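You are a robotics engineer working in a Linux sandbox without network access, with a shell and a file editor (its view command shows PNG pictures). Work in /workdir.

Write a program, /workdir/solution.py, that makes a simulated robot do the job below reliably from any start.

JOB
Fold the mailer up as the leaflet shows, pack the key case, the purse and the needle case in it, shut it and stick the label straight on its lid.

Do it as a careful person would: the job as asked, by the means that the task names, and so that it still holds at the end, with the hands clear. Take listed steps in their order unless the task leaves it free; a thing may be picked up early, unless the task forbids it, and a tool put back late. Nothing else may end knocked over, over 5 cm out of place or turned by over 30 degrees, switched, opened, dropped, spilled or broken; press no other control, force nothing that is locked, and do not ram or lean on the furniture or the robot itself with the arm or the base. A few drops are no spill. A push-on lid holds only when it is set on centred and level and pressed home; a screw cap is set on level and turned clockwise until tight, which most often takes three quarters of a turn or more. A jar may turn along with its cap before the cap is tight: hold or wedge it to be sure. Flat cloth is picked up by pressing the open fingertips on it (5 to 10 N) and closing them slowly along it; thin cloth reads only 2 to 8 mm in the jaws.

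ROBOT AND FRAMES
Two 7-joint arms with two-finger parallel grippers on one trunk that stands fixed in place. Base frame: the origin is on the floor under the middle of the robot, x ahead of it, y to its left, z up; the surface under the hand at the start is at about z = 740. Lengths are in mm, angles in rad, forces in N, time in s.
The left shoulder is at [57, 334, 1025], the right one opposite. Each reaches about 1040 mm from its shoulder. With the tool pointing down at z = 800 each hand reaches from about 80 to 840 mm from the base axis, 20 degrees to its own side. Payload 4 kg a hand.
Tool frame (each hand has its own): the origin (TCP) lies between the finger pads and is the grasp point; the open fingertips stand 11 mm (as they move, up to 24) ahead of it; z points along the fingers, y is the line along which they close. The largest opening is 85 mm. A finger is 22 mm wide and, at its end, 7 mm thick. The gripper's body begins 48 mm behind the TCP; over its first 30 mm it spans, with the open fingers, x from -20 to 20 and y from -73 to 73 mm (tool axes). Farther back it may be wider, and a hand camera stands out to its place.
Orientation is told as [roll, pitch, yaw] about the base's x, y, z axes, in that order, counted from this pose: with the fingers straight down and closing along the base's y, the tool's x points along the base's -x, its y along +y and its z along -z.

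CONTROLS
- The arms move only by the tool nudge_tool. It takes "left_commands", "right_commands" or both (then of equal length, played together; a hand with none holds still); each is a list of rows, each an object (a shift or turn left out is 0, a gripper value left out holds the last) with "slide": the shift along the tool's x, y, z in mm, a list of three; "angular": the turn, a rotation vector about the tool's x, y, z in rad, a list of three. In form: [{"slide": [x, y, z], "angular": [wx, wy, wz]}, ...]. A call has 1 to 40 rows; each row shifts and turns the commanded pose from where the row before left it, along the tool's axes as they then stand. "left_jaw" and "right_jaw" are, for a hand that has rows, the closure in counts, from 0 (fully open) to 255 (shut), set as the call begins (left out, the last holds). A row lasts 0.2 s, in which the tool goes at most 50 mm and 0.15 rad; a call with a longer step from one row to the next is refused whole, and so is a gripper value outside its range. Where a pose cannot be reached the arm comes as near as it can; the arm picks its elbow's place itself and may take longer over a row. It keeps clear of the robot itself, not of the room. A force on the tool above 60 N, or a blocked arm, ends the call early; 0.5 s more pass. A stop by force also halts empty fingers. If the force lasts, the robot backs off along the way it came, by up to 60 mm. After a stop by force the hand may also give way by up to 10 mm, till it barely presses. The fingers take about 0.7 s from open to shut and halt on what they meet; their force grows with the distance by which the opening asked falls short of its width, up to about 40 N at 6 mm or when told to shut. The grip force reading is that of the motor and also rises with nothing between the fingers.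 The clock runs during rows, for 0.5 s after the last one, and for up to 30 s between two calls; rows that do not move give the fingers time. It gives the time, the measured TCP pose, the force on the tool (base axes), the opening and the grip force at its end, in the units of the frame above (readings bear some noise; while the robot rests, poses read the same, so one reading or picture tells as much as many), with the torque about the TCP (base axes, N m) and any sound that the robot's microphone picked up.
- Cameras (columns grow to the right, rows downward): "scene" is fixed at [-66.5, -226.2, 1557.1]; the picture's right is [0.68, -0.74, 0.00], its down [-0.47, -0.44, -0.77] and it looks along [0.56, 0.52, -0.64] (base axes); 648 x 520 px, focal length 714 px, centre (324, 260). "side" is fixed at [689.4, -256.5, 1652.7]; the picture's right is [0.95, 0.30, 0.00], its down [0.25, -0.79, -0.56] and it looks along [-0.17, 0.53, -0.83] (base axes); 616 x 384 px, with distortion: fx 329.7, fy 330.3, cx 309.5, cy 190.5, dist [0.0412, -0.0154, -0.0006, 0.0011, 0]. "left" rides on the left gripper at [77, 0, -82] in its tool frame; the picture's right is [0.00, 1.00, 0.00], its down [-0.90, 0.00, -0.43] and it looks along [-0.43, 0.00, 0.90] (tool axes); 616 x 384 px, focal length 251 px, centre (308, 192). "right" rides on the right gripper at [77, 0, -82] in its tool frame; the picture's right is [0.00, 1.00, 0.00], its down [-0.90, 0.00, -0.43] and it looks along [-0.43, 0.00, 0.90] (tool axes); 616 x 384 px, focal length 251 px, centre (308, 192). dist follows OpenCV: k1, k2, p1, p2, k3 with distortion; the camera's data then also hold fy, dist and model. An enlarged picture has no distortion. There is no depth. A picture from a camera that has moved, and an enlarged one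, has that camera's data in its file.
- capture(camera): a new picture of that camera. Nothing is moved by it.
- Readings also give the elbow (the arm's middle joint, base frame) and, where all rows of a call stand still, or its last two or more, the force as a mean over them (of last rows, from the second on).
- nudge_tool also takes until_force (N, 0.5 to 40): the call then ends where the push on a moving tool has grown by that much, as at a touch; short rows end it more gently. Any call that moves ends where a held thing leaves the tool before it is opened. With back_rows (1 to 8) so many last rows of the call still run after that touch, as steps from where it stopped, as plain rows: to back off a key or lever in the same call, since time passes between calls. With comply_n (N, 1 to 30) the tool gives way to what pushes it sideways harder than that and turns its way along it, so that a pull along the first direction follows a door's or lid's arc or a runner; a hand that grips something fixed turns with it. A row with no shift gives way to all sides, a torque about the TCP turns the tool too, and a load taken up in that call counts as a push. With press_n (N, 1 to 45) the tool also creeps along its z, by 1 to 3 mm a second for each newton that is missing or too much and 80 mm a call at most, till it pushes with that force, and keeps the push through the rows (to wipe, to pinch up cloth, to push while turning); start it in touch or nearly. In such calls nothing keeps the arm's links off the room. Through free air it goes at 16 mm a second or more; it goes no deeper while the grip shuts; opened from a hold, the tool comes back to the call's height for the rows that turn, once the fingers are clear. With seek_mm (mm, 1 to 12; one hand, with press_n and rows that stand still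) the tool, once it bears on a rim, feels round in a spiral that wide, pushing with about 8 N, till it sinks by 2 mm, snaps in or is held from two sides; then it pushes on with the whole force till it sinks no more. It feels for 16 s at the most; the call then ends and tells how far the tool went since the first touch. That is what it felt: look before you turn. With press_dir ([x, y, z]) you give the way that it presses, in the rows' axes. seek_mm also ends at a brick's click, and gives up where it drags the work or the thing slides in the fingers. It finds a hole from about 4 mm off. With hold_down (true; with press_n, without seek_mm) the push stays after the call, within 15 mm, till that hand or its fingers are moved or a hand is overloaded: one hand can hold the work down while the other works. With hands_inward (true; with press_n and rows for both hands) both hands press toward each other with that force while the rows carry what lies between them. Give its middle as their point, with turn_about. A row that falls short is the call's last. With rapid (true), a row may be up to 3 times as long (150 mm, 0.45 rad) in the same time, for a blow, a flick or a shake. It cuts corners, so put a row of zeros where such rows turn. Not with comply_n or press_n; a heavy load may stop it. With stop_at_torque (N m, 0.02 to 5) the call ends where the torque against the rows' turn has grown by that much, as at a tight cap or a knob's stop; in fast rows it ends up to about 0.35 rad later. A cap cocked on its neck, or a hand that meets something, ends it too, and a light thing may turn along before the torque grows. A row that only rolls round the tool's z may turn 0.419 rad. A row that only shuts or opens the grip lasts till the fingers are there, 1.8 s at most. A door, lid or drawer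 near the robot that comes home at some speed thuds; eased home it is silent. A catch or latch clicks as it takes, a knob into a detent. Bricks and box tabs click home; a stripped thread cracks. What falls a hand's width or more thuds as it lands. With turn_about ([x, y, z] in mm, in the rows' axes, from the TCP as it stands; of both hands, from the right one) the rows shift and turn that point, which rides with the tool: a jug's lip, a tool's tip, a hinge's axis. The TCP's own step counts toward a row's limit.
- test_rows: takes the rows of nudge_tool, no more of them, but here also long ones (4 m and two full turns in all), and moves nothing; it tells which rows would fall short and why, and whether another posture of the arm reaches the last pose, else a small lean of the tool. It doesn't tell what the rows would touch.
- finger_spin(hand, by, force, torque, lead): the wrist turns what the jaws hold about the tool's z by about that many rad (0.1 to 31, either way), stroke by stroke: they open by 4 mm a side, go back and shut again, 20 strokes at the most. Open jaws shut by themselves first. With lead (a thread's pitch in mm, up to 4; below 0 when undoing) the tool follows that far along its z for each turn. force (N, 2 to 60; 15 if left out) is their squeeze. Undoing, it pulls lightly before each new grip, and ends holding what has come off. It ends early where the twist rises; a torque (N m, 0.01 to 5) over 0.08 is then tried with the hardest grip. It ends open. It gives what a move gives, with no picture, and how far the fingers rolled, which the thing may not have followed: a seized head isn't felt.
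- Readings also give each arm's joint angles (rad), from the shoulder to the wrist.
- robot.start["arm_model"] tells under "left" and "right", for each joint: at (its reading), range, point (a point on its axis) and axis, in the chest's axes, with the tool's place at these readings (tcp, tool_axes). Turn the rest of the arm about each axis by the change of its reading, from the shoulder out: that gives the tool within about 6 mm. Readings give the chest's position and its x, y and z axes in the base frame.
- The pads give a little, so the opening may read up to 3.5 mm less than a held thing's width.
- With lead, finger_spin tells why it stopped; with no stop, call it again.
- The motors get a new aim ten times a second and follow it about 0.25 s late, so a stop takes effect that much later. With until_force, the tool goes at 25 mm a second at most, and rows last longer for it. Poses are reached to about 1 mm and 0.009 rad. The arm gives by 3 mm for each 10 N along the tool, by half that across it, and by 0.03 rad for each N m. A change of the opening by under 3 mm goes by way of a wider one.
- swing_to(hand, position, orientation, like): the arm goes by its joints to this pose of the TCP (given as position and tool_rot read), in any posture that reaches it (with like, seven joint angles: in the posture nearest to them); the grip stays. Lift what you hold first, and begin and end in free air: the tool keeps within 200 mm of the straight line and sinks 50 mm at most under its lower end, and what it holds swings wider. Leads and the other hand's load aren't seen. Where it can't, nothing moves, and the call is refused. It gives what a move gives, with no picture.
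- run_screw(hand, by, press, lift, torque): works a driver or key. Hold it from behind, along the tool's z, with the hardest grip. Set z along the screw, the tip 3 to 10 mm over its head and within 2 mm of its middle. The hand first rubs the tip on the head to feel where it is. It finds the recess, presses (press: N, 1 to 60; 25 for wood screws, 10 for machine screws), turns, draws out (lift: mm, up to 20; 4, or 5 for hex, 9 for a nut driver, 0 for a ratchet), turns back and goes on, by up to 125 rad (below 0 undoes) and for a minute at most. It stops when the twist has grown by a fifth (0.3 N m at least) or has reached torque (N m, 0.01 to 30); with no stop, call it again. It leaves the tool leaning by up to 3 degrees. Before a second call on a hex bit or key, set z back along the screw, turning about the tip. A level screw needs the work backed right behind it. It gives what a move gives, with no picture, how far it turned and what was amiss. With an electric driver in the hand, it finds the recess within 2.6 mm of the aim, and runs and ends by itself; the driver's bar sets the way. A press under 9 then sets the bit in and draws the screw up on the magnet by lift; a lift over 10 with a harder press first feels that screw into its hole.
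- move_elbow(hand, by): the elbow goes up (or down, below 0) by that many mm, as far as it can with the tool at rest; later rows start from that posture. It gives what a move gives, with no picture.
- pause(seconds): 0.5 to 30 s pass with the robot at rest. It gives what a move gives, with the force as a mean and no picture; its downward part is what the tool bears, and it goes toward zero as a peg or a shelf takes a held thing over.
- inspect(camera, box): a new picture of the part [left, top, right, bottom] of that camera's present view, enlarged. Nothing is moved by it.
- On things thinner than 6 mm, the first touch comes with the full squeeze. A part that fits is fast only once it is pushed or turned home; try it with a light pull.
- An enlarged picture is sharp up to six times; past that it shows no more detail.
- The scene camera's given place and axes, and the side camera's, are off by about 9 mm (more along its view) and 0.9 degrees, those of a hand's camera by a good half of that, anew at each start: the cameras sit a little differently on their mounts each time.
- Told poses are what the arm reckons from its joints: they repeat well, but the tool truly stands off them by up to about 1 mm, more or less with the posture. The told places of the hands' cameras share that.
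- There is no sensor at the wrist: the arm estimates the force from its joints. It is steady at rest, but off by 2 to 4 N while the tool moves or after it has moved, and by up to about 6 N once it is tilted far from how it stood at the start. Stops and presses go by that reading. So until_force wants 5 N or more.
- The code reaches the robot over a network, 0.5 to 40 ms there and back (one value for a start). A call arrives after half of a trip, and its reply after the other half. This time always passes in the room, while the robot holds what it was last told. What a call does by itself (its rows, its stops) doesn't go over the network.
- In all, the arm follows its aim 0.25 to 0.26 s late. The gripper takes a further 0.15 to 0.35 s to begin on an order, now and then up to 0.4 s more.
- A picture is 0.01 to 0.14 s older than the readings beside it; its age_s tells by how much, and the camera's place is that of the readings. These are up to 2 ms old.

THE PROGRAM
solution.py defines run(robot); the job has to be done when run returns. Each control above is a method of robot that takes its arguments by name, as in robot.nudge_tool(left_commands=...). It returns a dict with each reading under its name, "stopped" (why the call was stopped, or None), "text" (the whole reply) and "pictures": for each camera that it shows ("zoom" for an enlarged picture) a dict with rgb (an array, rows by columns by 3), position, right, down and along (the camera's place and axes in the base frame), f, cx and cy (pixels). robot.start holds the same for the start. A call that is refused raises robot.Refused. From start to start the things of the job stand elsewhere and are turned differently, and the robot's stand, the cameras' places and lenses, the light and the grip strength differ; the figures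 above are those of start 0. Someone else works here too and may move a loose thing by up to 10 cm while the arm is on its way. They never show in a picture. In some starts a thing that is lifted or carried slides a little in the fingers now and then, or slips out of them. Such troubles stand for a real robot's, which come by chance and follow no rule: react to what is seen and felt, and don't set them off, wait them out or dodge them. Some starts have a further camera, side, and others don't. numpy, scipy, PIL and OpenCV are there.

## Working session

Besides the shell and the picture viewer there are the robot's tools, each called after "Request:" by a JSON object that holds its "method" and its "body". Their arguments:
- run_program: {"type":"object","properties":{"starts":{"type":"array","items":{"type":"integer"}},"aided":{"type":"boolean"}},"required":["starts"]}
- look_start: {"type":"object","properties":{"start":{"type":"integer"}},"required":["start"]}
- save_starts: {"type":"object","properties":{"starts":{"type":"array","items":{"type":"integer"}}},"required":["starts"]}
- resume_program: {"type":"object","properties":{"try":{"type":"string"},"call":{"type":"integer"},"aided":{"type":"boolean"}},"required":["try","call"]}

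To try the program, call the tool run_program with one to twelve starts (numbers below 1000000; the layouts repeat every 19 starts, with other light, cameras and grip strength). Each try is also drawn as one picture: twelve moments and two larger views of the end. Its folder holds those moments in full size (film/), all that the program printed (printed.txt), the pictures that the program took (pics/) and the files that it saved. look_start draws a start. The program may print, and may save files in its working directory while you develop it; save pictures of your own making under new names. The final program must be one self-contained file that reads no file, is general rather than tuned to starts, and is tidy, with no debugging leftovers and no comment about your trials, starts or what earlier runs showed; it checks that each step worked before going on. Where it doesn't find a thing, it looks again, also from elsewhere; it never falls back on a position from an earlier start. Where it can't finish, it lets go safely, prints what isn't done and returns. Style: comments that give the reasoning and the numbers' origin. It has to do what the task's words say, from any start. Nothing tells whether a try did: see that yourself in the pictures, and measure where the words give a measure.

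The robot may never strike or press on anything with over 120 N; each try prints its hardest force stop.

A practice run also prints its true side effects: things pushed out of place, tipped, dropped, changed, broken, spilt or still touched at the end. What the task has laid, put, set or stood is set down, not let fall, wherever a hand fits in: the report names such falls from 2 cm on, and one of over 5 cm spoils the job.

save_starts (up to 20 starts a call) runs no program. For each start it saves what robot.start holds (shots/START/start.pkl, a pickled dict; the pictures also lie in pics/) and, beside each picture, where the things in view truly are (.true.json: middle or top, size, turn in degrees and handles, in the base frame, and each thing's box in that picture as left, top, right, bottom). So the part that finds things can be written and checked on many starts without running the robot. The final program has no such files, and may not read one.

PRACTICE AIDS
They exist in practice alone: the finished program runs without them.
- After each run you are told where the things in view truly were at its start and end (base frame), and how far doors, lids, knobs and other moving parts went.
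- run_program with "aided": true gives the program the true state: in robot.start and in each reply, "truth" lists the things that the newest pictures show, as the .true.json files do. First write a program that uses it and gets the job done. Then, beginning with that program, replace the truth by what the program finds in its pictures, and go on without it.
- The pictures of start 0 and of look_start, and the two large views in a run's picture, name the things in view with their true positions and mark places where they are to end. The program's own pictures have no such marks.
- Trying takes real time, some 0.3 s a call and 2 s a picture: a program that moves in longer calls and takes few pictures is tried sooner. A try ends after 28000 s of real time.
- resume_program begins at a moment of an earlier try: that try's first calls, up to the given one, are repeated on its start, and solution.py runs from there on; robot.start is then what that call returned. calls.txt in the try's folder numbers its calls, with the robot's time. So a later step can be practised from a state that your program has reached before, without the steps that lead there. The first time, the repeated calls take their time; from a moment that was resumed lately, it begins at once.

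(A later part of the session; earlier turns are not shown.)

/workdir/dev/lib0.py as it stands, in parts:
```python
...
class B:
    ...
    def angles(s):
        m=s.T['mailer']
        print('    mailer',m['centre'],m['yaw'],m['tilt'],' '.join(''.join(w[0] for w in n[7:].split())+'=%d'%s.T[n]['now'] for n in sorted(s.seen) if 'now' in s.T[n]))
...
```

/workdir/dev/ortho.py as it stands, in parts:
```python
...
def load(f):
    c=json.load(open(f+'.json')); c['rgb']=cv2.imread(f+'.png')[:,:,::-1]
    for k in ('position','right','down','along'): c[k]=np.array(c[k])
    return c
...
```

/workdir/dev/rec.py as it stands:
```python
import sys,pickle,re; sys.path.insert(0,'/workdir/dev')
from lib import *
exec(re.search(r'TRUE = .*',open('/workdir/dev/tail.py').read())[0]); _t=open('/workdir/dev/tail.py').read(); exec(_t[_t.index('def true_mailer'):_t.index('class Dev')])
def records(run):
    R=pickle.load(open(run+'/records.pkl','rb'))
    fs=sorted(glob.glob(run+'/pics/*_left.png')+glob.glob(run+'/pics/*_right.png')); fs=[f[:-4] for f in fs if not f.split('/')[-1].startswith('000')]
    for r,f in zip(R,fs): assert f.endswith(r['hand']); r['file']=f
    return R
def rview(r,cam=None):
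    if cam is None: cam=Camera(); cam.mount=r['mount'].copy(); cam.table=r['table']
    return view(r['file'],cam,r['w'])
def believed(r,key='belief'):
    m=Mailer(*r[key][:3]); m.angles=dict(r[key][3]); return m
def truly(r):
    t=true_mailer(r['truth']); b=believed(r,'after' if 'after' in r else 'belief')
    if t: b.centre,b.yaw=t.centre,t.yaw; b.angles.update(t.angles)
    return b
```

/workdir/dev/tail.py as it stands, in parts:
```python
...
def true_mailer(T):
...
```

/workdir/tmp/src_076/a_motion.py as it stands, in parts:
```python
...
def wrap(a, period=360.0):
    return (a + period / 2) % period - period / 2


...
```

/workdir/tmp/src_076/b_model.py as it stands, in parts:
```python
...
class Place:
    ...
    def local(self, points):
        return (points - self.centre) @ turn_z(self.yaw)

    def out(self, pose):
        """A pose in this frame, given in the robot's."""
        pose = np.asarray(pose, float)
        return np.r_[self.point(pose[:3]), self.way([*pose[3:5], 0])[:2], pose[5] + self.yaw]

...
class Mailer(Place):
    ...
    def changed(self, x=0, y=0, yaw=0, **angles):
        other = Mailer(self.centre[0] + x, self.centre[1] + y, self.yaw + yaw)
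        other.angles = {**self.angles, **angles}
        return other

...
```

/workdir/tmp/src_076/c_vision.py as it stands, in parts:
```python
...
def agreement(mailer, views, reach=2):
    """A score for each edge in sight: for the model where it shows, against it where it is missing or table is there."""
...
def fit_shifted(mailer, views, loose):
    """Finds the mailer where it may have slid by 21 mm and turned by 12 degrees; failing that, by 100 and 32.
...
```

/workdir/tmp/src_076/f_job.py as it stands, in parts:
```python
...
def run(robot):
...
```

```bash
cd /workdir && cat dev/replay.py && ls runs | tail -15
```

```text
"Replays all looks of runs offline with the present vision code: replay.py [-v] [-k regex] [-p patchfile] runs..."
exec(open('/workdir/dev/rec.py').read())
from multiprocessing import Pool
cv2.setNumThreads(1)
A=sys.argv[1:]; V='-v' in A; K=A[A.index('-k')+1] if '-k' in A else ''
if '-p' in A: exec(open(A[A.index('-p')+1]).read())
def calibrated(R):
    cams={h:Camera() for h in HANDS}; vs=[rview(r,cams[r['hand']]) for r in R[:4]]
    m=find_blank(vs); fit_mailer(m,vs,{'place':20},list(cams.values()))
    k=[i for i,r in enumerate(R) if r.get('what')==('calibrate',)]
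    if k:
        rs=R[k[0]-3:k[0]+1]; fit_mailer(believed(rs[0]),[rview(r,cams[r['hand']]) for r in rs],{'place':5},list(cams.values()))
    return cams
def replay(rs,cams):
    r=rs[-1]; w=r['what']; v=[rview(x,cams[x['hand']]) for x in rs]; m=believed(r); T={}
    for x in rs: T.update(x['truth'])
    t=true_mailer(T)
    if w[0]=='look':
        k=dict(w[2]); p=k.pop('place',2.); fit_shifted(m,v,{'place':p,**k}); names=list(k); key=r['tag']+' look'+str(len(rs))
    else:
        k=dict(w[2]); p=k.pop('place',.5); fit_crease(m,v,*w[1][1:4],{'place':p,**k}); names=[w[1][1]]+list(k); key=r['tag']+' '+w[1][1]
    return key,m,t,names,v
def one(run):
    R=records(run); cams=calibrated(R); out=[]
    for i,r in enumerate(R):
        if r.get('what',('',))[0] not in('look','measure') or not re.search(K,r['tag']+' '+str(r['what'][:2])): continue
        key,m,t,names,v=replay(R[i-(r['what'][1][0]=='both'):i+1],cams)
        if t is None or m is None: continue
        out.append((key,run[5:].replace('_start','/'),r['n'],t.local(m.centre)[:2],wrap(m.yaw-t.yaw),{n:(m.angles[n],t.angles[n]) for n in names if n in t.angles}))
    return out
if __name__=='__main__':
    with Pool(2) as p: O=sum(p.map(one,[a for a in A if a.startswith('runs/')]),[])
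    G={}
    for o in O: G.setdefault(o[0],[]).append(o)
    for k,L in G.items():
        d=np.array([np.r_[o[3],o[4]] for o in L]); names=dict.fromkeys(n for o in L for n in o[5])
        E={n:np.array([o[5][n][0]-o[5][n][1] for o in L if n in o[5]]) for n in names}
        print('%-34s n%-3d mean %s sd %s max %s'%(k,len(L),d.mean(0),d.std(0),np.abs(d).max(0)),*['%s %.0f..%.0f'%(''.join(w[0] for w in n.split()) if ' ' in n else n,e.min(),e.max()) for n,e in E.items()])
        for o in L:
            if V and (np.hypot(*o[3])>3.5 or any(abs(a-b)>7 for a,b in o[5].values())): print('      ',o[1],'#%d'%o[2],o[3],*['%.0f(%.0f)'%ab for ab in o[5].values()])
073_start78
074_start78
075_start78
076_start88
076_start89
076_start90
076_start91
076_start92
076_start93
076_start94
076_start95
076_start96
076_start97
076_start98
076_start99
```

```bash
cd /workdir && grep -h " look " runs/07[016]_*/log.txt | grep -o "^#[0-9]* t[0-9]* [a-z_]* look\|q-\?[0-9.]*\|BAD" | paste -sd' ' | sed 's/ #/\n#/g' | awk '{k=$3; q=substr($5,2)+0; n[k]++; if(!(k in mn)||q<mn[k])mn[k]=q; s[k]+=q; if($6=="BAD")b[k]++} END{for(k in n) print k,n[k],"min",mn[k],"mean",s[k]/n[k],"bad",b[k]+0}'; grep -h "BAD" runs/076_*/log.txt | cut -c1-220 | head -40
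```

```text
label_lid 26 min 0.35 mean 0.408846 bad 0
shut 66 min -0.3 mean 0.324394 bad 9
tuck 26 min 0.33 mean 0.404615 bad 8
side_wall_right 34 min 0.15 mean 0.274412 bad 0
front_wall 36 min -0.05 mean 0.109722 bad 0
crease_flap 12 min 0.3 mean 0.34 bad 0
side_wall_left 34 min 0.26 mean 0.35 bad 0
raise_lid 35 min 0 mean 0.104 bad 1
side_walls 34 min 0.21 mean 0.295882 bad 5
pack_all 134 min 0.34 mean 0.471418 bad 0
#130 t217 raise_lid measure at [467 312] -91 err [-0.1  2.7] 0.4 back=46(55) lid=2(1) flap=10(10) | q0.55 <<< BAD
#167 t297 ear_left_back measure at [467 315] -91 err [ 1.5 -0.6] -0.4 lbe=69(87) back=79(80) | rbe 0(-7) q0.23 <<< BAD
#174 t315 ear_left_front measure at [468 316] -90 err [1.8 0.5] -0.3 lfe=60(89) front=83(79) | rbe 0(-7) q0.25 <<< BAD
#278 t527 side_walls look at [500 231] -94 err [0.3 3. ] -2.4 | q0.26 <<< BAD
#300 t568 side_wall_left measure at [502 232] -94 err [0.8 0.5] 0.1 lo=24(nan) li=25(16) | q0.11 <<< BAD
#497 t891 tuck look at [602 238] -93 err [ 0.8 -1.2] -0.3 lid=80(79) flap=86(97) | q0.43 <<< BAD
#202 t379 ear_left_front measure at [471 296] -95 err [0.7 0.3] 0.1 lfe=72(88) front=82(79) | rbe 0(-8) q0.24 <<< BAD
#495 t912 shut lid at [606 234] -93 err [ 0.8 -2.1] 0.0 lid=43(38) flap=54(62) back=83(nan) lw=87(87) rw=87(87) | q0.26 <<< BAD
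#502 t924 tuck look at [606 234] -93 err [-0.5 -1.9] 0.4 lid=42(38) flap=52(62) | q0.42 <<< BAD
#247 t452 ear_right_front measure at [479 301] -95 err [0.4 1.3] -0.5 rfe=68(87) front=81(80) | q0.27 <<< BAD
#335 t628 side_wall_left measure at [500 232] -94 err [1.  0.9] -0.2 lo=39(nan) li=24(15) | q0.16 <<< BAD
#147 t247 raise_lid measure at [479 321] -100 err [-0.5  0.9] 0.5 back=54(54) lid=2(1) flap=-1(11) | q0.49 <<< BAD
#163 t280 back_wall measure at [479 322] -100 err [ 0.9 -1.4] 0.9 back=84(84) lid=2(1) flap=-1(11) | rbe 0(-7) q0.26 <<< BAD
#195 t349 ear_left_front measure at [481 325] -100 err [0.8 0.5] 0.3 lfe=80(88) front=79(80) | rbe 0(-7) q0.27 <<< BAD
#230 t421 ear_right_front measure at [481 323] -100 err [-1.2  2.4] 0.2 rfe=76(89) front=79(80) | q0.26 <<< BAD
#260 t482 side_wall_right measure at [482 325] -100 err [-2.2  1.1] -0.4 ro=22(nan) ri=26(15) | q0.14 <<< BAD
#314 t578 side_wall_left measure at [501 232] -94 err [0.5 0.7] 0.5 lo=36(nan) li=26(15) | q0.18 <<< BAD
#471 t846 shut lid at [605 236] -93 err [ 0.1 -1.3] 0.8 lid=43(38) flap=54(64) back=83(nan) lw=87(87) rw=87(87) | q0.32 <<< BAD
#478 t858 tuck look at [605 236] -93 err [-0.6 -1.6] 0.7 lid=43(38) flap=53(64) | q0.40 <<< BAD
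#216 t407 ear_left_front measure at [482 323] -99 err [1.6 1.8] 0.0 lfe=64(87) front=78(81) | rbe 0(-8) q0.18 <<< BAD
#251 t482 ear_right_front measure at [482 322] -99 err [0.1 2.1] -0.3 rfe=79(88) front=80(80) | q0.27 <<< BAD
#316 t609 side_walls look at [500 230] -94 err [ 2.1 -0. ] -2.1 | q0.23 <<< BAD
#338 t652 side_wall_left measure at [502 232] -94 err [0.8 1.3] -0.2 lo=38(nan) li=25(16) | q0.10 <<< BAD
#503 t936 tuck look at [604 235] -92 err [ 1.3 -0.1] -0.5 lid=42(38) flap=54(63) | q0.39 <<< BAD
#192 t368 ear_right_front measure at [442 359] -105 err [-1.4  0.6] -0.2 rfe=77(88) front=82(81) | q0.25 <<< BAD
#222 t424 side_wall_right measure at [443 360] -106 err [-1.9 -0.8] -0.0 ro=34(nan) ri=31(16) | q0.19 <<< BAD
#171 t316 ear_left_front measure at [470 351] -90 err [1.2 1.6] -0.1 lfe=64(86) front=82(80) | rbe 0(-9) q0.24 <<< BAD
#204 t388 ear_right_front measure at [469 350] -91 err [0.5 1.4] -0.2 rfe=76(86) front=81(81) | q0.25 <<< BAD
#234 t450 side_wall_right measure at [471 351] -91 err [-0.5  2. ] -0.6 ro=24(nan) ri=25(16) | q0.16 <<< BAD
#139 t237 raise_lid measure at [455 262] -90 err [0.5 9.7] 0.2 back=57(54) lid=-0(1) flap=2(10) | q0.33 <<< BAD
#153 t269 back_wall measure at [454 263] -89 err [ 1.5 -0. ] 0.3 back=84(81) lid=-2(1) flap=2(10) | q0.28 <<< BAD
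#459 t837 shut lid at [604 235] -94 err [ 2.5 -2. ] 0.7 lid=43(nan) flap=56(64) back=82(nan) lw=87(87) rw=87(87) | q0.06 <<< BAD
#466 t848 tuck look at [604 235] -94 err [-0.5 -1.9] 1.0 lid=43(38) flap=54(64) | q0.37 <<< BAD
#151 t264 raise_lid measure at [466 285] -95 err [ 2.4 -5.7] 0.1 back=52(54) lid=1(1) flap=8(10) | q0.50 <<< BAD
#231 t432 ear_right_front measure at [468 287] -96 err [-0.7  1.2] -0.0 rfe=79(88) front=79(79) | q0.24 <<< BAD
#318 t606 side_wall_left measure at [502 232] -94 err [ 1.2 -0.7] 0.0 lo=37(nan) li=28(14) | q0.11 <<< BAD
#481 t875 shut lid at [607 235] -93 err [ 2.7 -2. ] -0.6 lid=42(36) flap=53(62) back=85(nan) lw=87(87) rw=87(87) | q0.22 <<< BAD
#488 t887 tuck look at [607 235] -93 err [ 0.8 -2.7] -0.5 lid=42(36) flap=50(62) | q0.38 <<< BAD
#154 t299 ear_left_front measure at [466 295] -90 err [0.9 0.5] 0.1 lfe=60(88) front=79(80) | rbe 0(-9) q0.27 <<< BAD
#188 t372 ear_right_front measure at [466 294] -90 err [-0.1  0.8] -0.5 rfe=77(89) front=79(79) | q0.25 <<< BAD
```

```bash
cd /workdir && cat runs/076_start92/log.txt | cut -c1-200
```

```text
== survey #0 t0 real 0
#13 t13 survey survey at [610 221] -86 err [2.3 0. ] -0.3 | q0.06 
#13 t13 survey key case true [655.0, 575.0, 748.0] 21.0 tilt 0 err [ 1. -3.] 3
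#13 t13 survey purse true [731.0, 476.0, 749.0] 156.0 tilt 0 err [1. 0.] -6
#13 t13 survey needle case true [458.0, 526.0, 748.0] 121.0 tilt 0 err [-2.  2.] 3
#13 t13 survey label true [769.0, -1.0, 815.0] -91.0 tilt 0 err [-0.7 -4. ] -0
edge 408.0 mounts [-6.3  0.5  6.1 -0.2  0.1  0.1] [-3.8 -4.2 -5.1 -0.3 -0.5 -0.6]
== make_room #13 t13 real 26
#16 t18 make_room blank at [610 221] -86 err [1.4 0.7] -0.2 | q0.13 
#24 t29 picked lean 25 spin 20 w47.7 key case true [655.0, 575.0, 748.0] 21.0 tilt 0 err [ 0. -1.] -1
#35 t47 make_room blank at [610 221] -86 err [1.4 0.5] -0.2 | q0.13 
#46 t63 picked lean 25 spin 120 w40.1 needle case true [458.0, 526.0, 748.0] 121.0 tilt 0 err [ 1.5 -0.5] -1
#58 t81 make_room blank at [610 221] -86 err [1.4 0.6] -0.1 | q0.13 
drag to [463. 315.] -98 B [500. 230.] -94.0 C [600. 235.]
#67 t98 make_room blank at [508 287] -94 err [1.2 0.2] -0.1 | q0.14 
drag to [463. 315.] -98 B [500. 230.] -94.0 C [600. 235.]
#76 t113 make_room blank at [471 315] -100 err [1.  0.5] -0.1 | q0.13 
drag to [463. 315.] -98 B [500. 230.] -94.0 C [600. 235.]
#85 t126 make_room blank at [468 314] -99 err [0.9 0.5] -0.3 | q0.14 
#104 t151 make_room calibrate at [468 314] -99 err [ 0.4 -0.1] -0.2 | q0.05 
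mount change [-1.1, 0.38, 1.6, 0.03, 0.13, -0.13] [-8.36, 1.85, -1.65, 0.14, 0.72, 0.26]
== front_wall #104 t151 real 235
#112 t164 front_wall look at [470 316] -99 err [ 0.6 -0. ] -0.2 | q0.10 
#119 t186 front_wall measure at [477 317] -99 err [-0.3 -0.3] -0.1 front=11(11) | q0.04 
#126 t206 front_wall measure at [477 317] -99 err [0.  0.8] -0.0 front=84(84) lfe=-7(-6) rfe=-6(-6) | q0.23 
== back_wall #128 t209 real 356
#134 t220 raise_lid look at [477 320] -99 err [3.5 1.7] 0.5 | q0.05 
#142 t243 raise_lid measure at [477 320] -99 err [2.7 2. ] 0.7 flap=18(16) | q0.20 
#169 t302 raise_lid measure at [481 319] -99 err [ 0.9 -0.2] 0.2 back=53(54) lid=2(1) flap=9(10) | q0.36 
  #176 limit left [0.12, 1.48, -0.13, 0.03, 0.14, 2.06, 0.03]
  #176 left hand out of reach, approached as far as the arm can: row 2 (row 2: joint 4, 6 at its end (1 is at the shoulder); short by 5.0 mm and 0.017 rad)
  #177 limit left [0.12, 1.48, -0.12, 0.05, 0.14, 2.05, 0.03]
  #177 left hand out of reach, approached as far as the arm can: row 1 (row 1: joint 4, 6 at its end (1 is at the shoulder); short by 5.0 mm and 0.017 rad)
#184 t340 back_wall measure at [480 320] -99 err [ 1.3 -0.8] 0.2 back=85(84) lid=2(1) flap=9(10) | rbe 0(-8) q0.15 
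  #185 STOP stopped in row 4 (right hand): the held thing left the tool; the commanded pose is now the measured one
== ears #188 t346 real 622
#209 t389 ear_left_back measure at [482 322] -99 err [0.9 0.2] -0.1 lbe=84(86) back=82(80) | rbe 0(-8) q0.12 
#216 t407 ear_left_front measure at [482 323] -99 err [1.6 1.8] 0.0 lfe=64(87) front=78(81) | rbe 0(-8) q0.18 <<< BAD
#243 t461 ear_right_back measure at [482 322] -99 err [-0.5  0.4] -0.5 rbe=89(89) back=78(78) | q0.26 
#251 t482 ear_right_front measure at [482 322] -99 err [0.1 2.1] -0.3 rfe=79(88) front=80(80) | q0.27 <<< BAD
== side_walls #257 t495 real 832
  #260 swing right 9 s from [1.2, 0.1, 0.7, 1.7, 2.8, -0.4, -0.5] to [0.5, 0.1, -0.1, 1.7, 0.1, 0.4, -0.1]
#265 t515 side_wall_right look at [483 322] -99 err [-0.5  0.9] -0.2 | q0.23 
#273 t531 side_wall_right measure at [483 322] -99 err [-1.   0.4] -0.0 ri=14(14) | q0.20 
#280 t550 side_wall_right measure at [483 322] -99 err [-0.9 -0. ] -0.3 ro=28(nan) ri=36(35) | q0.18 
  #284 STOP stopped in row 4 (right hand): the held thing left the tool; the commanded pose is now the measured one
  #285 STOP stopped in row 1 (right hand): the held thing left the tool; the commanded pose is now the measured one
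  #288 STOP stopped in row 4 (right hand): the held thing left the tool; the commanded pose is now the measured one
  #294 heard: click, click
#316 t609 side_walls look at [500 230] -94 err [ 2.1 -0. ] -2.1 | q0.23 <<< BAD
#323 t619 side_wall_left look at [501 231] -94 err [1.  0.4] 0.3 | q0.35 
#331 t636 side_wall_left measure at [502 231] -94 err [0.6 0.6] 0.0 li=16(14) | q0.32 
#338 t652 side_wall_left measure at [502 232] -94 err [0.8 1.3] -0.2 lo=38(nan) li=25(16) | q0.10 <<< BAD
  #342 STOP stopped in row 4 (left hand): the held thing left the tool; the commanded pose is now the measured one
  #344 STOP stopped in row 4 (left hand): the held thing left the tool; the commanded pose is now the measured one
  #351 heard: click, click
== pack_all #358 t688 real 1185
#363 t694 pack_all look at [502 231] -94 err [ 2.3 -0.1] -0.1 back=84(nan) lid=4(0) | q0.47 
#374 t712 picked lean 25 spin 90 w47.7 key case true [678.0, 605.0, 748.0] 90.0 tilt 0 err [ 0.5 -1. ] 0
  held key case (array([ 0.4, -6. ]), np.float64(-87.8693933180827)) true [ -1.6  -6.  125. ]
#387 t734 pack_all look at [502 231] -94 err [-0.2 -0.2] -0.1 back=84(86) | q0.50 
packed key case [ 1.   7.3 11. ] yaw -89.90106385273833 tilt 0
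#396 t747 picked lean 25 spin -26 w52.4 purse true [731.0, 476.0, 749.0] 156.0 tilt 0 err [0.  0.5] -2
  held purse (array([ 0.4, -6. ]), np.float64(-85.90106385273833)) true [ -1.1  -5.9 127. ]
#408 t765 pack_all look at [502 231] -94 err [-0.7 -0.2] -0.3 back=83(86) | q0.49 
packed purse [-0.5  7.2 29. ] yaw -88.70202466625534 tilt 0
#418 t780 picked lean 25 spin 90 w40.1 needle case true [467.0, 652.0, 748.0] 90.0 tilt 0 err [ 0.  -1.5] 0
  held needle case (array([ 1.7, -2.9]), np.float64(-85.70202466625534)) true [  0.4  -4.8 123. ]
#432 t802 pack_all look at [502 231] -94 err [ 2.7 -0.3] 0.0 back=83(86) | q0.49 
packed needle case [-2.7  5.4 46. ] yaw 89.97577660971376 tilt 0
== wings #432 t802 real 1373
== shut #462 t859 real 1468
#467 t862 shut lid at [603 235] -92 err [0.9 0.2] -0.2 lid=38(35) flap=8(9) back=83(nan) lw=87(86) rw=87(86) | q0.33 
#476 t880 crease_flap look at [603 235] -92 err [ 0.9 -0.3] -0.7 lid=38(35) flap=8(9) | q0.32 
#496 t924 shut lid at [604 235] -92 err [ 2.1 -1. ] -1.3 lid=42(38) flap=58(63) back=83(nan) lw=87(87) rw=87(87) | q0.37 
#503 t936 tuck look at [604 235] -92 err [ 1.3 -0.1] -0.5 lid=42(38) flap=54(63) | q0.39 <<< BAD
#507 t944 tuck look at [604 235] -92 err [2.3 0.5] 0.3 back=86(86) lid=38(38) | flap 54(63) q0.33 
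  #510 STOP stopped in row 6 (left hand): the held thing left the tool; the commanded pose is now the measured one
  #514 STOP stopped in row 3 (right hand): the held thing left the tool; the commanded pose is now the measured one
#523 t976 shut lid at [604 236] -92 err [2.1 0.4] 0.5 lid=87(nan) flap=75(nan) back=90(nan) lw=87(88) rw=87(88) | q0.33 
== label_lid #523 t976 real 1712
#531 t992 again label true [769.0, -1.0, 815.0] -91.0 tilt 0 err [ 1.4 -2.6] -0
#549 t1016 peeled label true [730.0, 1.0, 870.0] -93.0 tilt 65 err [40.6 -4.5] 2
askew (15,)
#553 t1020 label_lid look at [604 236] -92 err [ 2.1 -0.8] -0.2 | q0.35 
held label: seen [-3.6 -0.6  0.7] 1.8 true [-3.2 -1.5  0. ] -1.8 tilt 24
label on lid [22.4  1.1 70. ] yaw 0.0 tilt 2 [808.0, 812.0]
OK t1080 real 1887
```

```bash
cd /workdir && ls runs/076_start94 && cat runs/076_start94/printed.txt && head -5 runs/076_start94/calls.txt && ls runs/076_start94/pics | head -8 && ls runs/076_start94/pics | wc -l && cat dev/rec.py && cat > tmp/moved.py <<'E'
import pickle,glob,numpy as np
for d in sorted(glob.glob('runs/0[67]*_start*')):
    try: R=pickle.load(open(d+'/records.pkl','rb'))
    except Exception: continue
    last={}; out=[]
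    for r in R:
        for n in ('key case','purse','needle case','label feeder','label','mailer'):
            t=r['truth'].get(n)
            if not t: continue
            c=np.array(t['centre'])
            if n in last:
                d0=np.hypot(*(c-last[n][0])[:2])
                if d0>12 and c[2]<752 and last[n][0][2]<752 and n!='mailer': out.append('%s #%d->%d %s %.0f'%(n,last[n][1],r['n'],r['tag'],d0))
                if n=='mailer' and d0>22 and r['tag'] not in('make_room','side_walls','shut','wings','survey'): out.append('%s #%d->%d %s %.0f'%(n,last[n][1],r['n'],r['tag'],d0))
            last[n]=(c,r['n'])
    print(d[5:],'; '.join(out))
E
python tmp/moved.py 2>&1 | cut -c1-260 | tail -64
```

```text
calls.txt
film
film.png
log.txt
pics
printed.txt
records.pkl
solution.py
state_back_wall.txt
state_ears.txt
state_front_wall.txt
state_label_lid.txt
state_make_room.txt
state_pack_all.txt
state_shut.txt
state_side_walls.txt
state_survey.txt
state_wings.txt
trace.pkl
OK t1037 real 1762
1 1.4 s nudge_tool
2 2.4 s pause
3 2.4 s capture
4 3.4 s pause
5 3.4 s capture
000_left.json
000_left.png
000_right.json
000_right.png
000_scene.json
000_scene.png
000_side.json
000_side.png
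136
import sys,pickle,re; sys.path.insert(0,'/workdir/dev')
from lib import *
exec(re.search(r'TRUE = .*',open('/workdir/dev/tail.py').read())[0]); _t=open('/workdir/dev/tail.py').read(); exec(_t[_t.index('def true_mailer'):_t.index('class Dev')])
def records(run):
    R=pickle.load(open(run+'/records.pkl','rb'))
    fs=sorted(glob.glob(run+'/pics/*_left.png')+glob.glob(run+'/pics/*_right.png')); fs=[f[:-4] for f in fs if not f.split('/')[-1].startswith('000')]
    for r,f in zip(R,fs): assert f.endswith(r['hand']); r['file']=f
    return R
def rview(r,cam=None):
    if cam is None: cam=Camera(); cam.mount=r['mount'].copy(); cam.table=r['table']
    return view(r['file'],cam,r['w'])
def believed(r,key='belief'):
    m=Mailer(*r[key][:3]); m.angles=dict(r[key][3]); return m
def truly(r):
    t=true_mailer(r['truth']); b=believed(r,'after' if 'after' in r else 'belief')
    if t: b.centre,b.yaw=t.centre,t.yaw; b.angles.update(t.angles)
    return b
067_start36 key case #340->352 pack_all 426; key case #386->407 wings 122; key case #419->434 shut 31
068_start26 key case #18->30 make_room 60; key case #306->318 pack_all 451; key case #353->377 wings 92
068_start38 key case #278->290 pack_all 450; key case #326->350 wings 90
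068_start40 key case #254->266 pack_all 382; key case #305->329 wings 97
068_start41 key case #18->30 make_room 107; purse #34->46 make_room 63; needle case #51->63 make_room 251; key case #296->308 pack_all 433; purse #314->323 pack_all 85; key case #356->380 wings 114
068_start43 key case #18->31 make_room 62
068_start48 purse #19->32 make_room 154; mailer #248->274 pack_all 26; mailer #280->292 pack_all 96; mailer #297->310 pack_all 50
068_start52 key case #18->32 make_room 184; needle case #37->50 make_room 93; key case #305->317 pack_all 422; key case #353->377 wings 93
068_start55 key case #245->257 pack_all 429; key case #292->316 wings 121
069_start39 key case #17->29 make_room 82; purse #34->43 make_room 79; purse #53->65 make_room 106; key case #304->316 pack_all 401; key case #351->375 wings 93; key case #375->387 shut 15
069_start42 key case #18->30 make_room 210; needle case #35->47 make_room 198; key case #289->301 pack_all 414; key case #335->357 wings 99; key case #357->369 shut 21
069_start44 key case #18->30 make_room 45; needle case #34->46 make_room 128; key case #285->297 pack_all 319
069_start47 key case #19->31 make_room 47; key case #269->278 pack_all 70; key case #282->294 pack_all 462; key case #329->353 wings 90; key case #353->365 shut 20
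069_start50 needle case #19->31 make_room 169; key case #271->283 pack_all 406; key case #319->344 wings 96; key case #344->356 shut 16; key case #395->429 label_lid 25; mailer #395->429 label_lid 25
069_start53 key case #20->32 make_room 97; needle case #36->48 make_room 371; key case #293->305 pack_all 418; key case #339->363 wings 96; key case #363->375 shut 15; key case #382->398 shut 19
069_start56 purse #22->34 make_room 50
069_start60 key case #19->31 make_room 107; needle case #35->47 make_room 261; key case #281->293 pack_all 459; needle case #316->325 pack_all 60; key case #341->363 wings 121
070_start57 key case #366->399 wings 93; key case #420->428 shut 16
070_start62 key case #22->39 make_room 61; key case #390->423 wings 94; key case #474->482 shut 16
070_start63 key case #20->35 make_room 50; needle case #41->55 make_room 132; key case #406->438 wings 91; key case #459->469 shut 19
070_start64 key case #24->39 make_room 57; purse #375->384 pack_all 36; key case #424->457 wings 93; key case #477->485 shut 18
070_start65 key case #21->38 make_room 90; purse #43->60 make_room 130; key case #417->449 wings 97
070_start66 key case #24->38 make_room 46; key case #388->421 wings 97; key case #441->450 shut 13
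070_start67 purse #27->44 make_room 150; key case #400->434 wings 98; key case #454->462 shut 17
070_start70 key case #25->41 make_room 90; purse #46->62 make_room 120; key case #414->448 wings 92; key case #468->477 shut 13
070_start71 key case #24->42 make_room 184; needle case #47->63 make_room 96; key case #415->449 wings 96; key case #469->478 shut 15
070_start72 key case #24->38 make_room 95; needle case #42->57 make_room 371
070_start73 needle case #25->40 make_room 93
070_start74 key case #363->396 wings 112; key case #416->425 shut 15; key case #431->438 shut 24
071_start62 key case #22->39 make_room 61; purse #347->353 pack_all 54; key case #400->432 wings 92
071_start63 key case #20->35 make_room 49; needle case #41->55 make_room 132; key case #413->446 wings 96
071_start66 key case #24->38 make_room 46; purse #356->366 pack_all 278; purse #381->388 pack_all 12; mailer #381->388 pack_all 45
071_start67 purse #27->44 make_room 151; purse #369->378 pack_all 98; needle case #404->415 pack_all 16; key case #436->470 wings 99; key case #545->550 label_lid 147; mailer #545->550 label_lid 148
071_start70 key case #25->41 make_room 90; purse #46->62 make_room 120; key case #414->448 wings 96
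071_start72 key case #24->38 make_room 93; needle case #42->57 make_room 371; key case #416->450 wings 95
071_start73 key case #22->37 make_room 37; needle case #44->59 make_room 110; key case #433->472 wings 96
071_start74 key case #364->398 wings 120
071_start78 key case #22->37 make_room 141; key case #402->434 wings 96
071_start80 key case #22->39 make_room 207; needle case #45->60 make_room 193; key case #423->457 wings 97
071_start84 key case #23->40 make_room 89; purse #45->62 make_room 129; key case #416->449 wings 78; key case #470->478 shut 21
071_start87 key case #25->43 make_room 59; purse #49->63 make_room 113; key case #426->459 wings 100
072_start24 
072_start29 
072_start42 
072_start62 
072_start63 
072_start67 
072_start70 
072_start80 
073_start78 
074_start78 key case #480->493 shut 24
075_start78 
076_start88 needle case #22->36 make_room 170; purse #353->362 pack_all 75; key case #400->434 shut 86
076_start89 key case #24->41 make_room 89; purse #46->62 make_room 119; purse #377->387 pack_all 127; key case #431->465 shut 93
076_start90 key case #24->42 make_room 184; needle case #47->63 make_room 94; key case #427->461 shut 95
076_start91 key case #22->36 make_room 97; needle case #41->56 make_room 375; key case #407->440 shut 91
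076_start92 key case #20->35 make_room 38; needle case #42->58 make_room 126; key case #431->465 shut 97
076_start93 key case #367->400 shut 117
076_start94 purse #21->36 make_room 49; needle case #392->404 pack_all 288; key case #427->461 shut 97
076_start95 purse #31->45 make_room 198; key case #395->428 shut 92
076_start96 key case #21->35 make_room 81; purse #42->58 make_room 184; key case #342->349 pack_all 56; key case #415->449 shut 93
076_start97 key case #307->320 pack_all 247; key case #325->334 pack_all 88; key case #397->430 shut 97
076_start98 key case #26->41 make_room 107; purse #46->61 make_room 78; needle case #68->84 make_room 252; key case #439->472 shut 119
076_start99 key case #22->39 make_room 207; needle case #45->60 make_room 193; key case #413->447 shut 91
```

```bash
cd /workdir && cat dev/lib.py | head -40; sed -n '/== label_lid/,$p' runs/071_start67/log.txt | cut -c1-200; cat > tmp/v4.py <<'E'
exec(open('/workdir/dev/rec.py').read())
from multiprocessing import Pool
import time
cv2.setNumThreads(1)
def one(run):
    R=records(run); out=[]
    for r in R:
        if r['tag']=='pack_all' and 35<r['w']<56:
            v=rview(r); m=believed(r); t=true_mailer(r['truth']); b=m.changed(); t0=time.time()
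            fit_shifted(m,[v],{'place':2,'back':2})
            if t: out.append('%s #%d before %s %.1f after %s %.1f q%.2f back %.0f %.1fs'%(run[-7:],r['n'],t.local(b.centre)[:2],wrap(b.yaw-t.yaw),t.local(m.centre)[:2],wrap(m.yaw-t.yaw),agreement(m,[v]).mean(),m.angles['back'],time.time()-t0))
    return out
with Pool(2) as p:
    for o in p.map(one,sorted(glob.glob('runs/076_*'))): print('\n'.join(o))
E
python tmp/v4.py
```

```text
import json,glob,numpy as np,cv2,sys,time
exec(''.join(open(f).read() for f in sorted(glob.glob('/workdir/src/[a-e]_*.py'))))
np.set_printoptions(precision=1,suppress=True,linewidth=200)
def pic(f):
    c=json.load(open(f+'.json')); c['rgb']=np.ascontiguousarray(cv2.imread(f+'.png')[:,:,::-1]); return c
def view(f,cam,w=None):
    c=pic(f); v=View(c,cam,c.get('w',0) if w is None else w); v.rgb=c['rgb']; v.meta=c; return v
def true_pose(T):
    "blank pose from the hinges' pivots"
    t=T['mailer']; yaw=t['yaw']; P=[];Q=[]
    for n,(par,pt,way,_) in PANELS.items():
        k='mailer '+{'front':'front wall','back':'back wall','flap':'tuck flap'}.get(n,n.replace('outer','outer wall').replace('inner','inner wall').replace('top','wall top').replace('wing','lid wing'))
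        if k in T and 'ear' not in n and 'wing' not in n and pt: P.append(pt);Q.append(T[k]['pivot'][:2])
    P=np.array(P+[(0,0)],float);Q=np.array(Q+[t['centre'][:2]]); p=P-P.mean(0);q=Q-Q.mean(0)
    a=np.degrees(np.arctan2((p[:,0]*q[:,1]-p[:,1]*q[:,0]).sum(),(p*q).sum())); return np.r_[Q.mean(0)-turn_z(a)[:2,:2]@P.mean(0),a]
def draw(m,v,s=2):
    im=cv2.resize(v.rgb,None,fx=s,fy=s,interpolation=cv2.INTER_CUBIC); i,sh,ac,on=m.seen_edges(v.eye())
    for p,o in zip(v.pixels(m.rim()[i]+sh),on):
        if np.abs(p).max()<2000: cv2.circle(im,tuple(np.int32((p+.5)*s)),1,(255,0,255) if o else (0,255,0),-1)
    cs,_=cv2.findContours(np.uint8(cv2.resize(v.shown,None,fx=s,fy=s)<.5),0,1); cv2.drawContours(im,cs,-1,(255,255,0),1)
    return im
def sheet(ims,cols,name='/workdir/tmp/m.png'):
    ims=list(ims)+[0*ims[0]]*(-len(ims)%cols); cv2.imwrite(name,np.vstack([np.hstack(ims[i:i+cols]) for i in range(0,len(ims),cols)])[:,:,::-1])
== label_lid #517 t926 real 1884
#526 t939 again label true [672.0, -25.0, 815.0] -119.0 tilt 0 err [ 0.6 -2.6] 0
#541 t961 peeled label true [641.0, -5.0, 865.0] -116.0 tilt 57 err [ 31.6 -22.6] -3
askew (25,)
#545 t967 label_lid look at [605 235] -92 err [-2.5  0.6] 0.0 | q0.38 
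held label: seen [-1.5  0.2  3.4] 3.1 true [-2.7  0.3  6. ] 3.0 tilt 29
label on lid [161.9  11.7  75. ] yaw -3.0 tilt 0 [815.0, 816.0]
OK t1028 real 2071
start88 #340 before [1.4 1. ] 0.3 after [-0.2  0.4] -0.1 q0.36 back 83 1.9s
start88 #393 before [-0.5  0.1] -0.4 after [ 0.2 -0.3] -0.3 q0.39 back 83 1.7s
start89 #364 before [ 1.3 -0.4] 0.2 after [ 2.4 -0.8] 0.1 q0.32 back 83 1.7s
start89 #404 before [ 2.1 -0.8] 0.2 after [ 2.3 -0.7] 0.2 q0.33 back 83 1.7s
start89 #424 before [ 2.2 -1.2] 0.2 after [ 2.3 -0.6] 0.2 q0.37 back 83 1.8s
start90 #376 before [2.1 0.6] 0.3 after [1.8 0.6] 0.3 q0.35 back 84 1.9s
start90 #397 before [1.5 0.1] 0.3 after [2.  0.3] 0.3 q0.39 back 85 1.7s
start90 #420 before [-0.4  0.1] 0.6 after [-0.8  0.5] 0.1 q0.44 back 84 1.8s
start91 #355 before [ 2.1 -0.5] 0.9 after [ 1.3 -1.6] 1.0 q0.35 back 83 1.7s
start91 #378 before [ 1.4 -1.3] 1.0 after [ 1.4 -1.5] 1.0 q0.40 back 83 1.8s
start91 #400 before [ 1.6 -1.3] 1.0 after [ 1.5 -1.3] 1.0 q0.40 back 83 1.9s
start92 #379 before [2.4 0.1] -0.1 after [ 2.6 -0.1] -0.0 q0.33 back 84 1.8s
start92 #400 before [-0.2 -0.2] -0.1 after [-0.4 -0.6] -0.3 q0.34 back 83 1.8s
start92 #424 before [-0.7 -0.2] -0.3 after [-0.3 -0.3] -0.3 q0.41 back 83 1.7s
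start93 #315 before [ 1.  -2.1] 0.4 after [ 1.6 -2.6] 0.3 q0.37 back 84 2.0s
start93 #337 before [ 1.6 -2.4] 0.3 after [ 1.3 -2.7] 0.3 q0.43 back 84 1.6s
start93 #360 before [-0.6 -2.8] 0.4 after [-1.1 -2.6] 0.1 q0.43 back 84 1.7s
start94 #336 before [1.3 0.9] 0.5 after [1.7 0.4] 0.3 q0.34 back 84 1.8s
start94 #378 before [ 2. -0.] 0.3 after [1.8 0.3] 0.3 q0.37 back 84 1.8s
start94 #420 before [ 1.6 -0.2] 0.3 after [1.5 0.6] 0.3 q0.38 back 84 2.0s
start95 #344 before [ 2.  -0.8] 1.0 after [ 2.2 -1.3] 0.8 q0.29 back 83 1.7s
start95 #367 before [ 1.9 -1.5] 0.8 after [ 1.9 -1.2] 0.8 q0.36 back 83 1.7s
start95 #388 before [ 1.9 -2. ] 0.8 after [ 2.3 -1. ] 0.8 q0.35 back 83 1.7s
start96 #363 before [ 1.2 -0.7] 0.6 after [-0.1 -0.6] -0.0 q0.41 back 86 1.7s
start96 #386 before [-0.3 -1.3] 0.0 after [-1.3 -0.7] -0.0 q0.43 back 86 1.7s
start96 #408 before [ 1.3 -1.1] 0.2 after [ 1.4 -0.4] 0.2 q0.44 back 86 1.8s
start97 #347 before [ 2.1 -1.7] 0.0 after [ 2.3 -1.2] 0.1 q0.35 back 84 1.9s
start97 #369 before [ 1.8 -1.6] 0.0 after [ 2.4 -1.2] 0.0 q0.40 back 84 1.8s
start97 #389 before [ 1.9 -1.6] -0.0 after [ 2.2 -1. ] 0.1 q0.41 back 84 1.9s
start98 #381 before [-0.1  2. ] 0.4 after [ 0.2 -0.6] 0.4 q0.39 back 83 1.8s
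start98 #407 before [ 0.2 -0.4] 0.5 after [ 0.3 -0.6] 0.4 q0.47 back 83 1.8s
start98 #432 before [-2.2 -0.3] 0.2 after [-1.7 -0.5] 0.2 q0.47 back 83 1.9s
start99 #360 before [1.7 0.1] -0.2 after [ 2.  -0.3] -0.0 q0.35 back 83 1.9s
start99 #384 before [ 2.  -0.6] 0.0 after [ 1.9 -0.2] 0.0 q0.40 back 83 1.8s
start99 #406 before [ 1.9 -0.7] 0.0 after [1.9 0. ] -0.0 q0.43 back 83 1.9s
```

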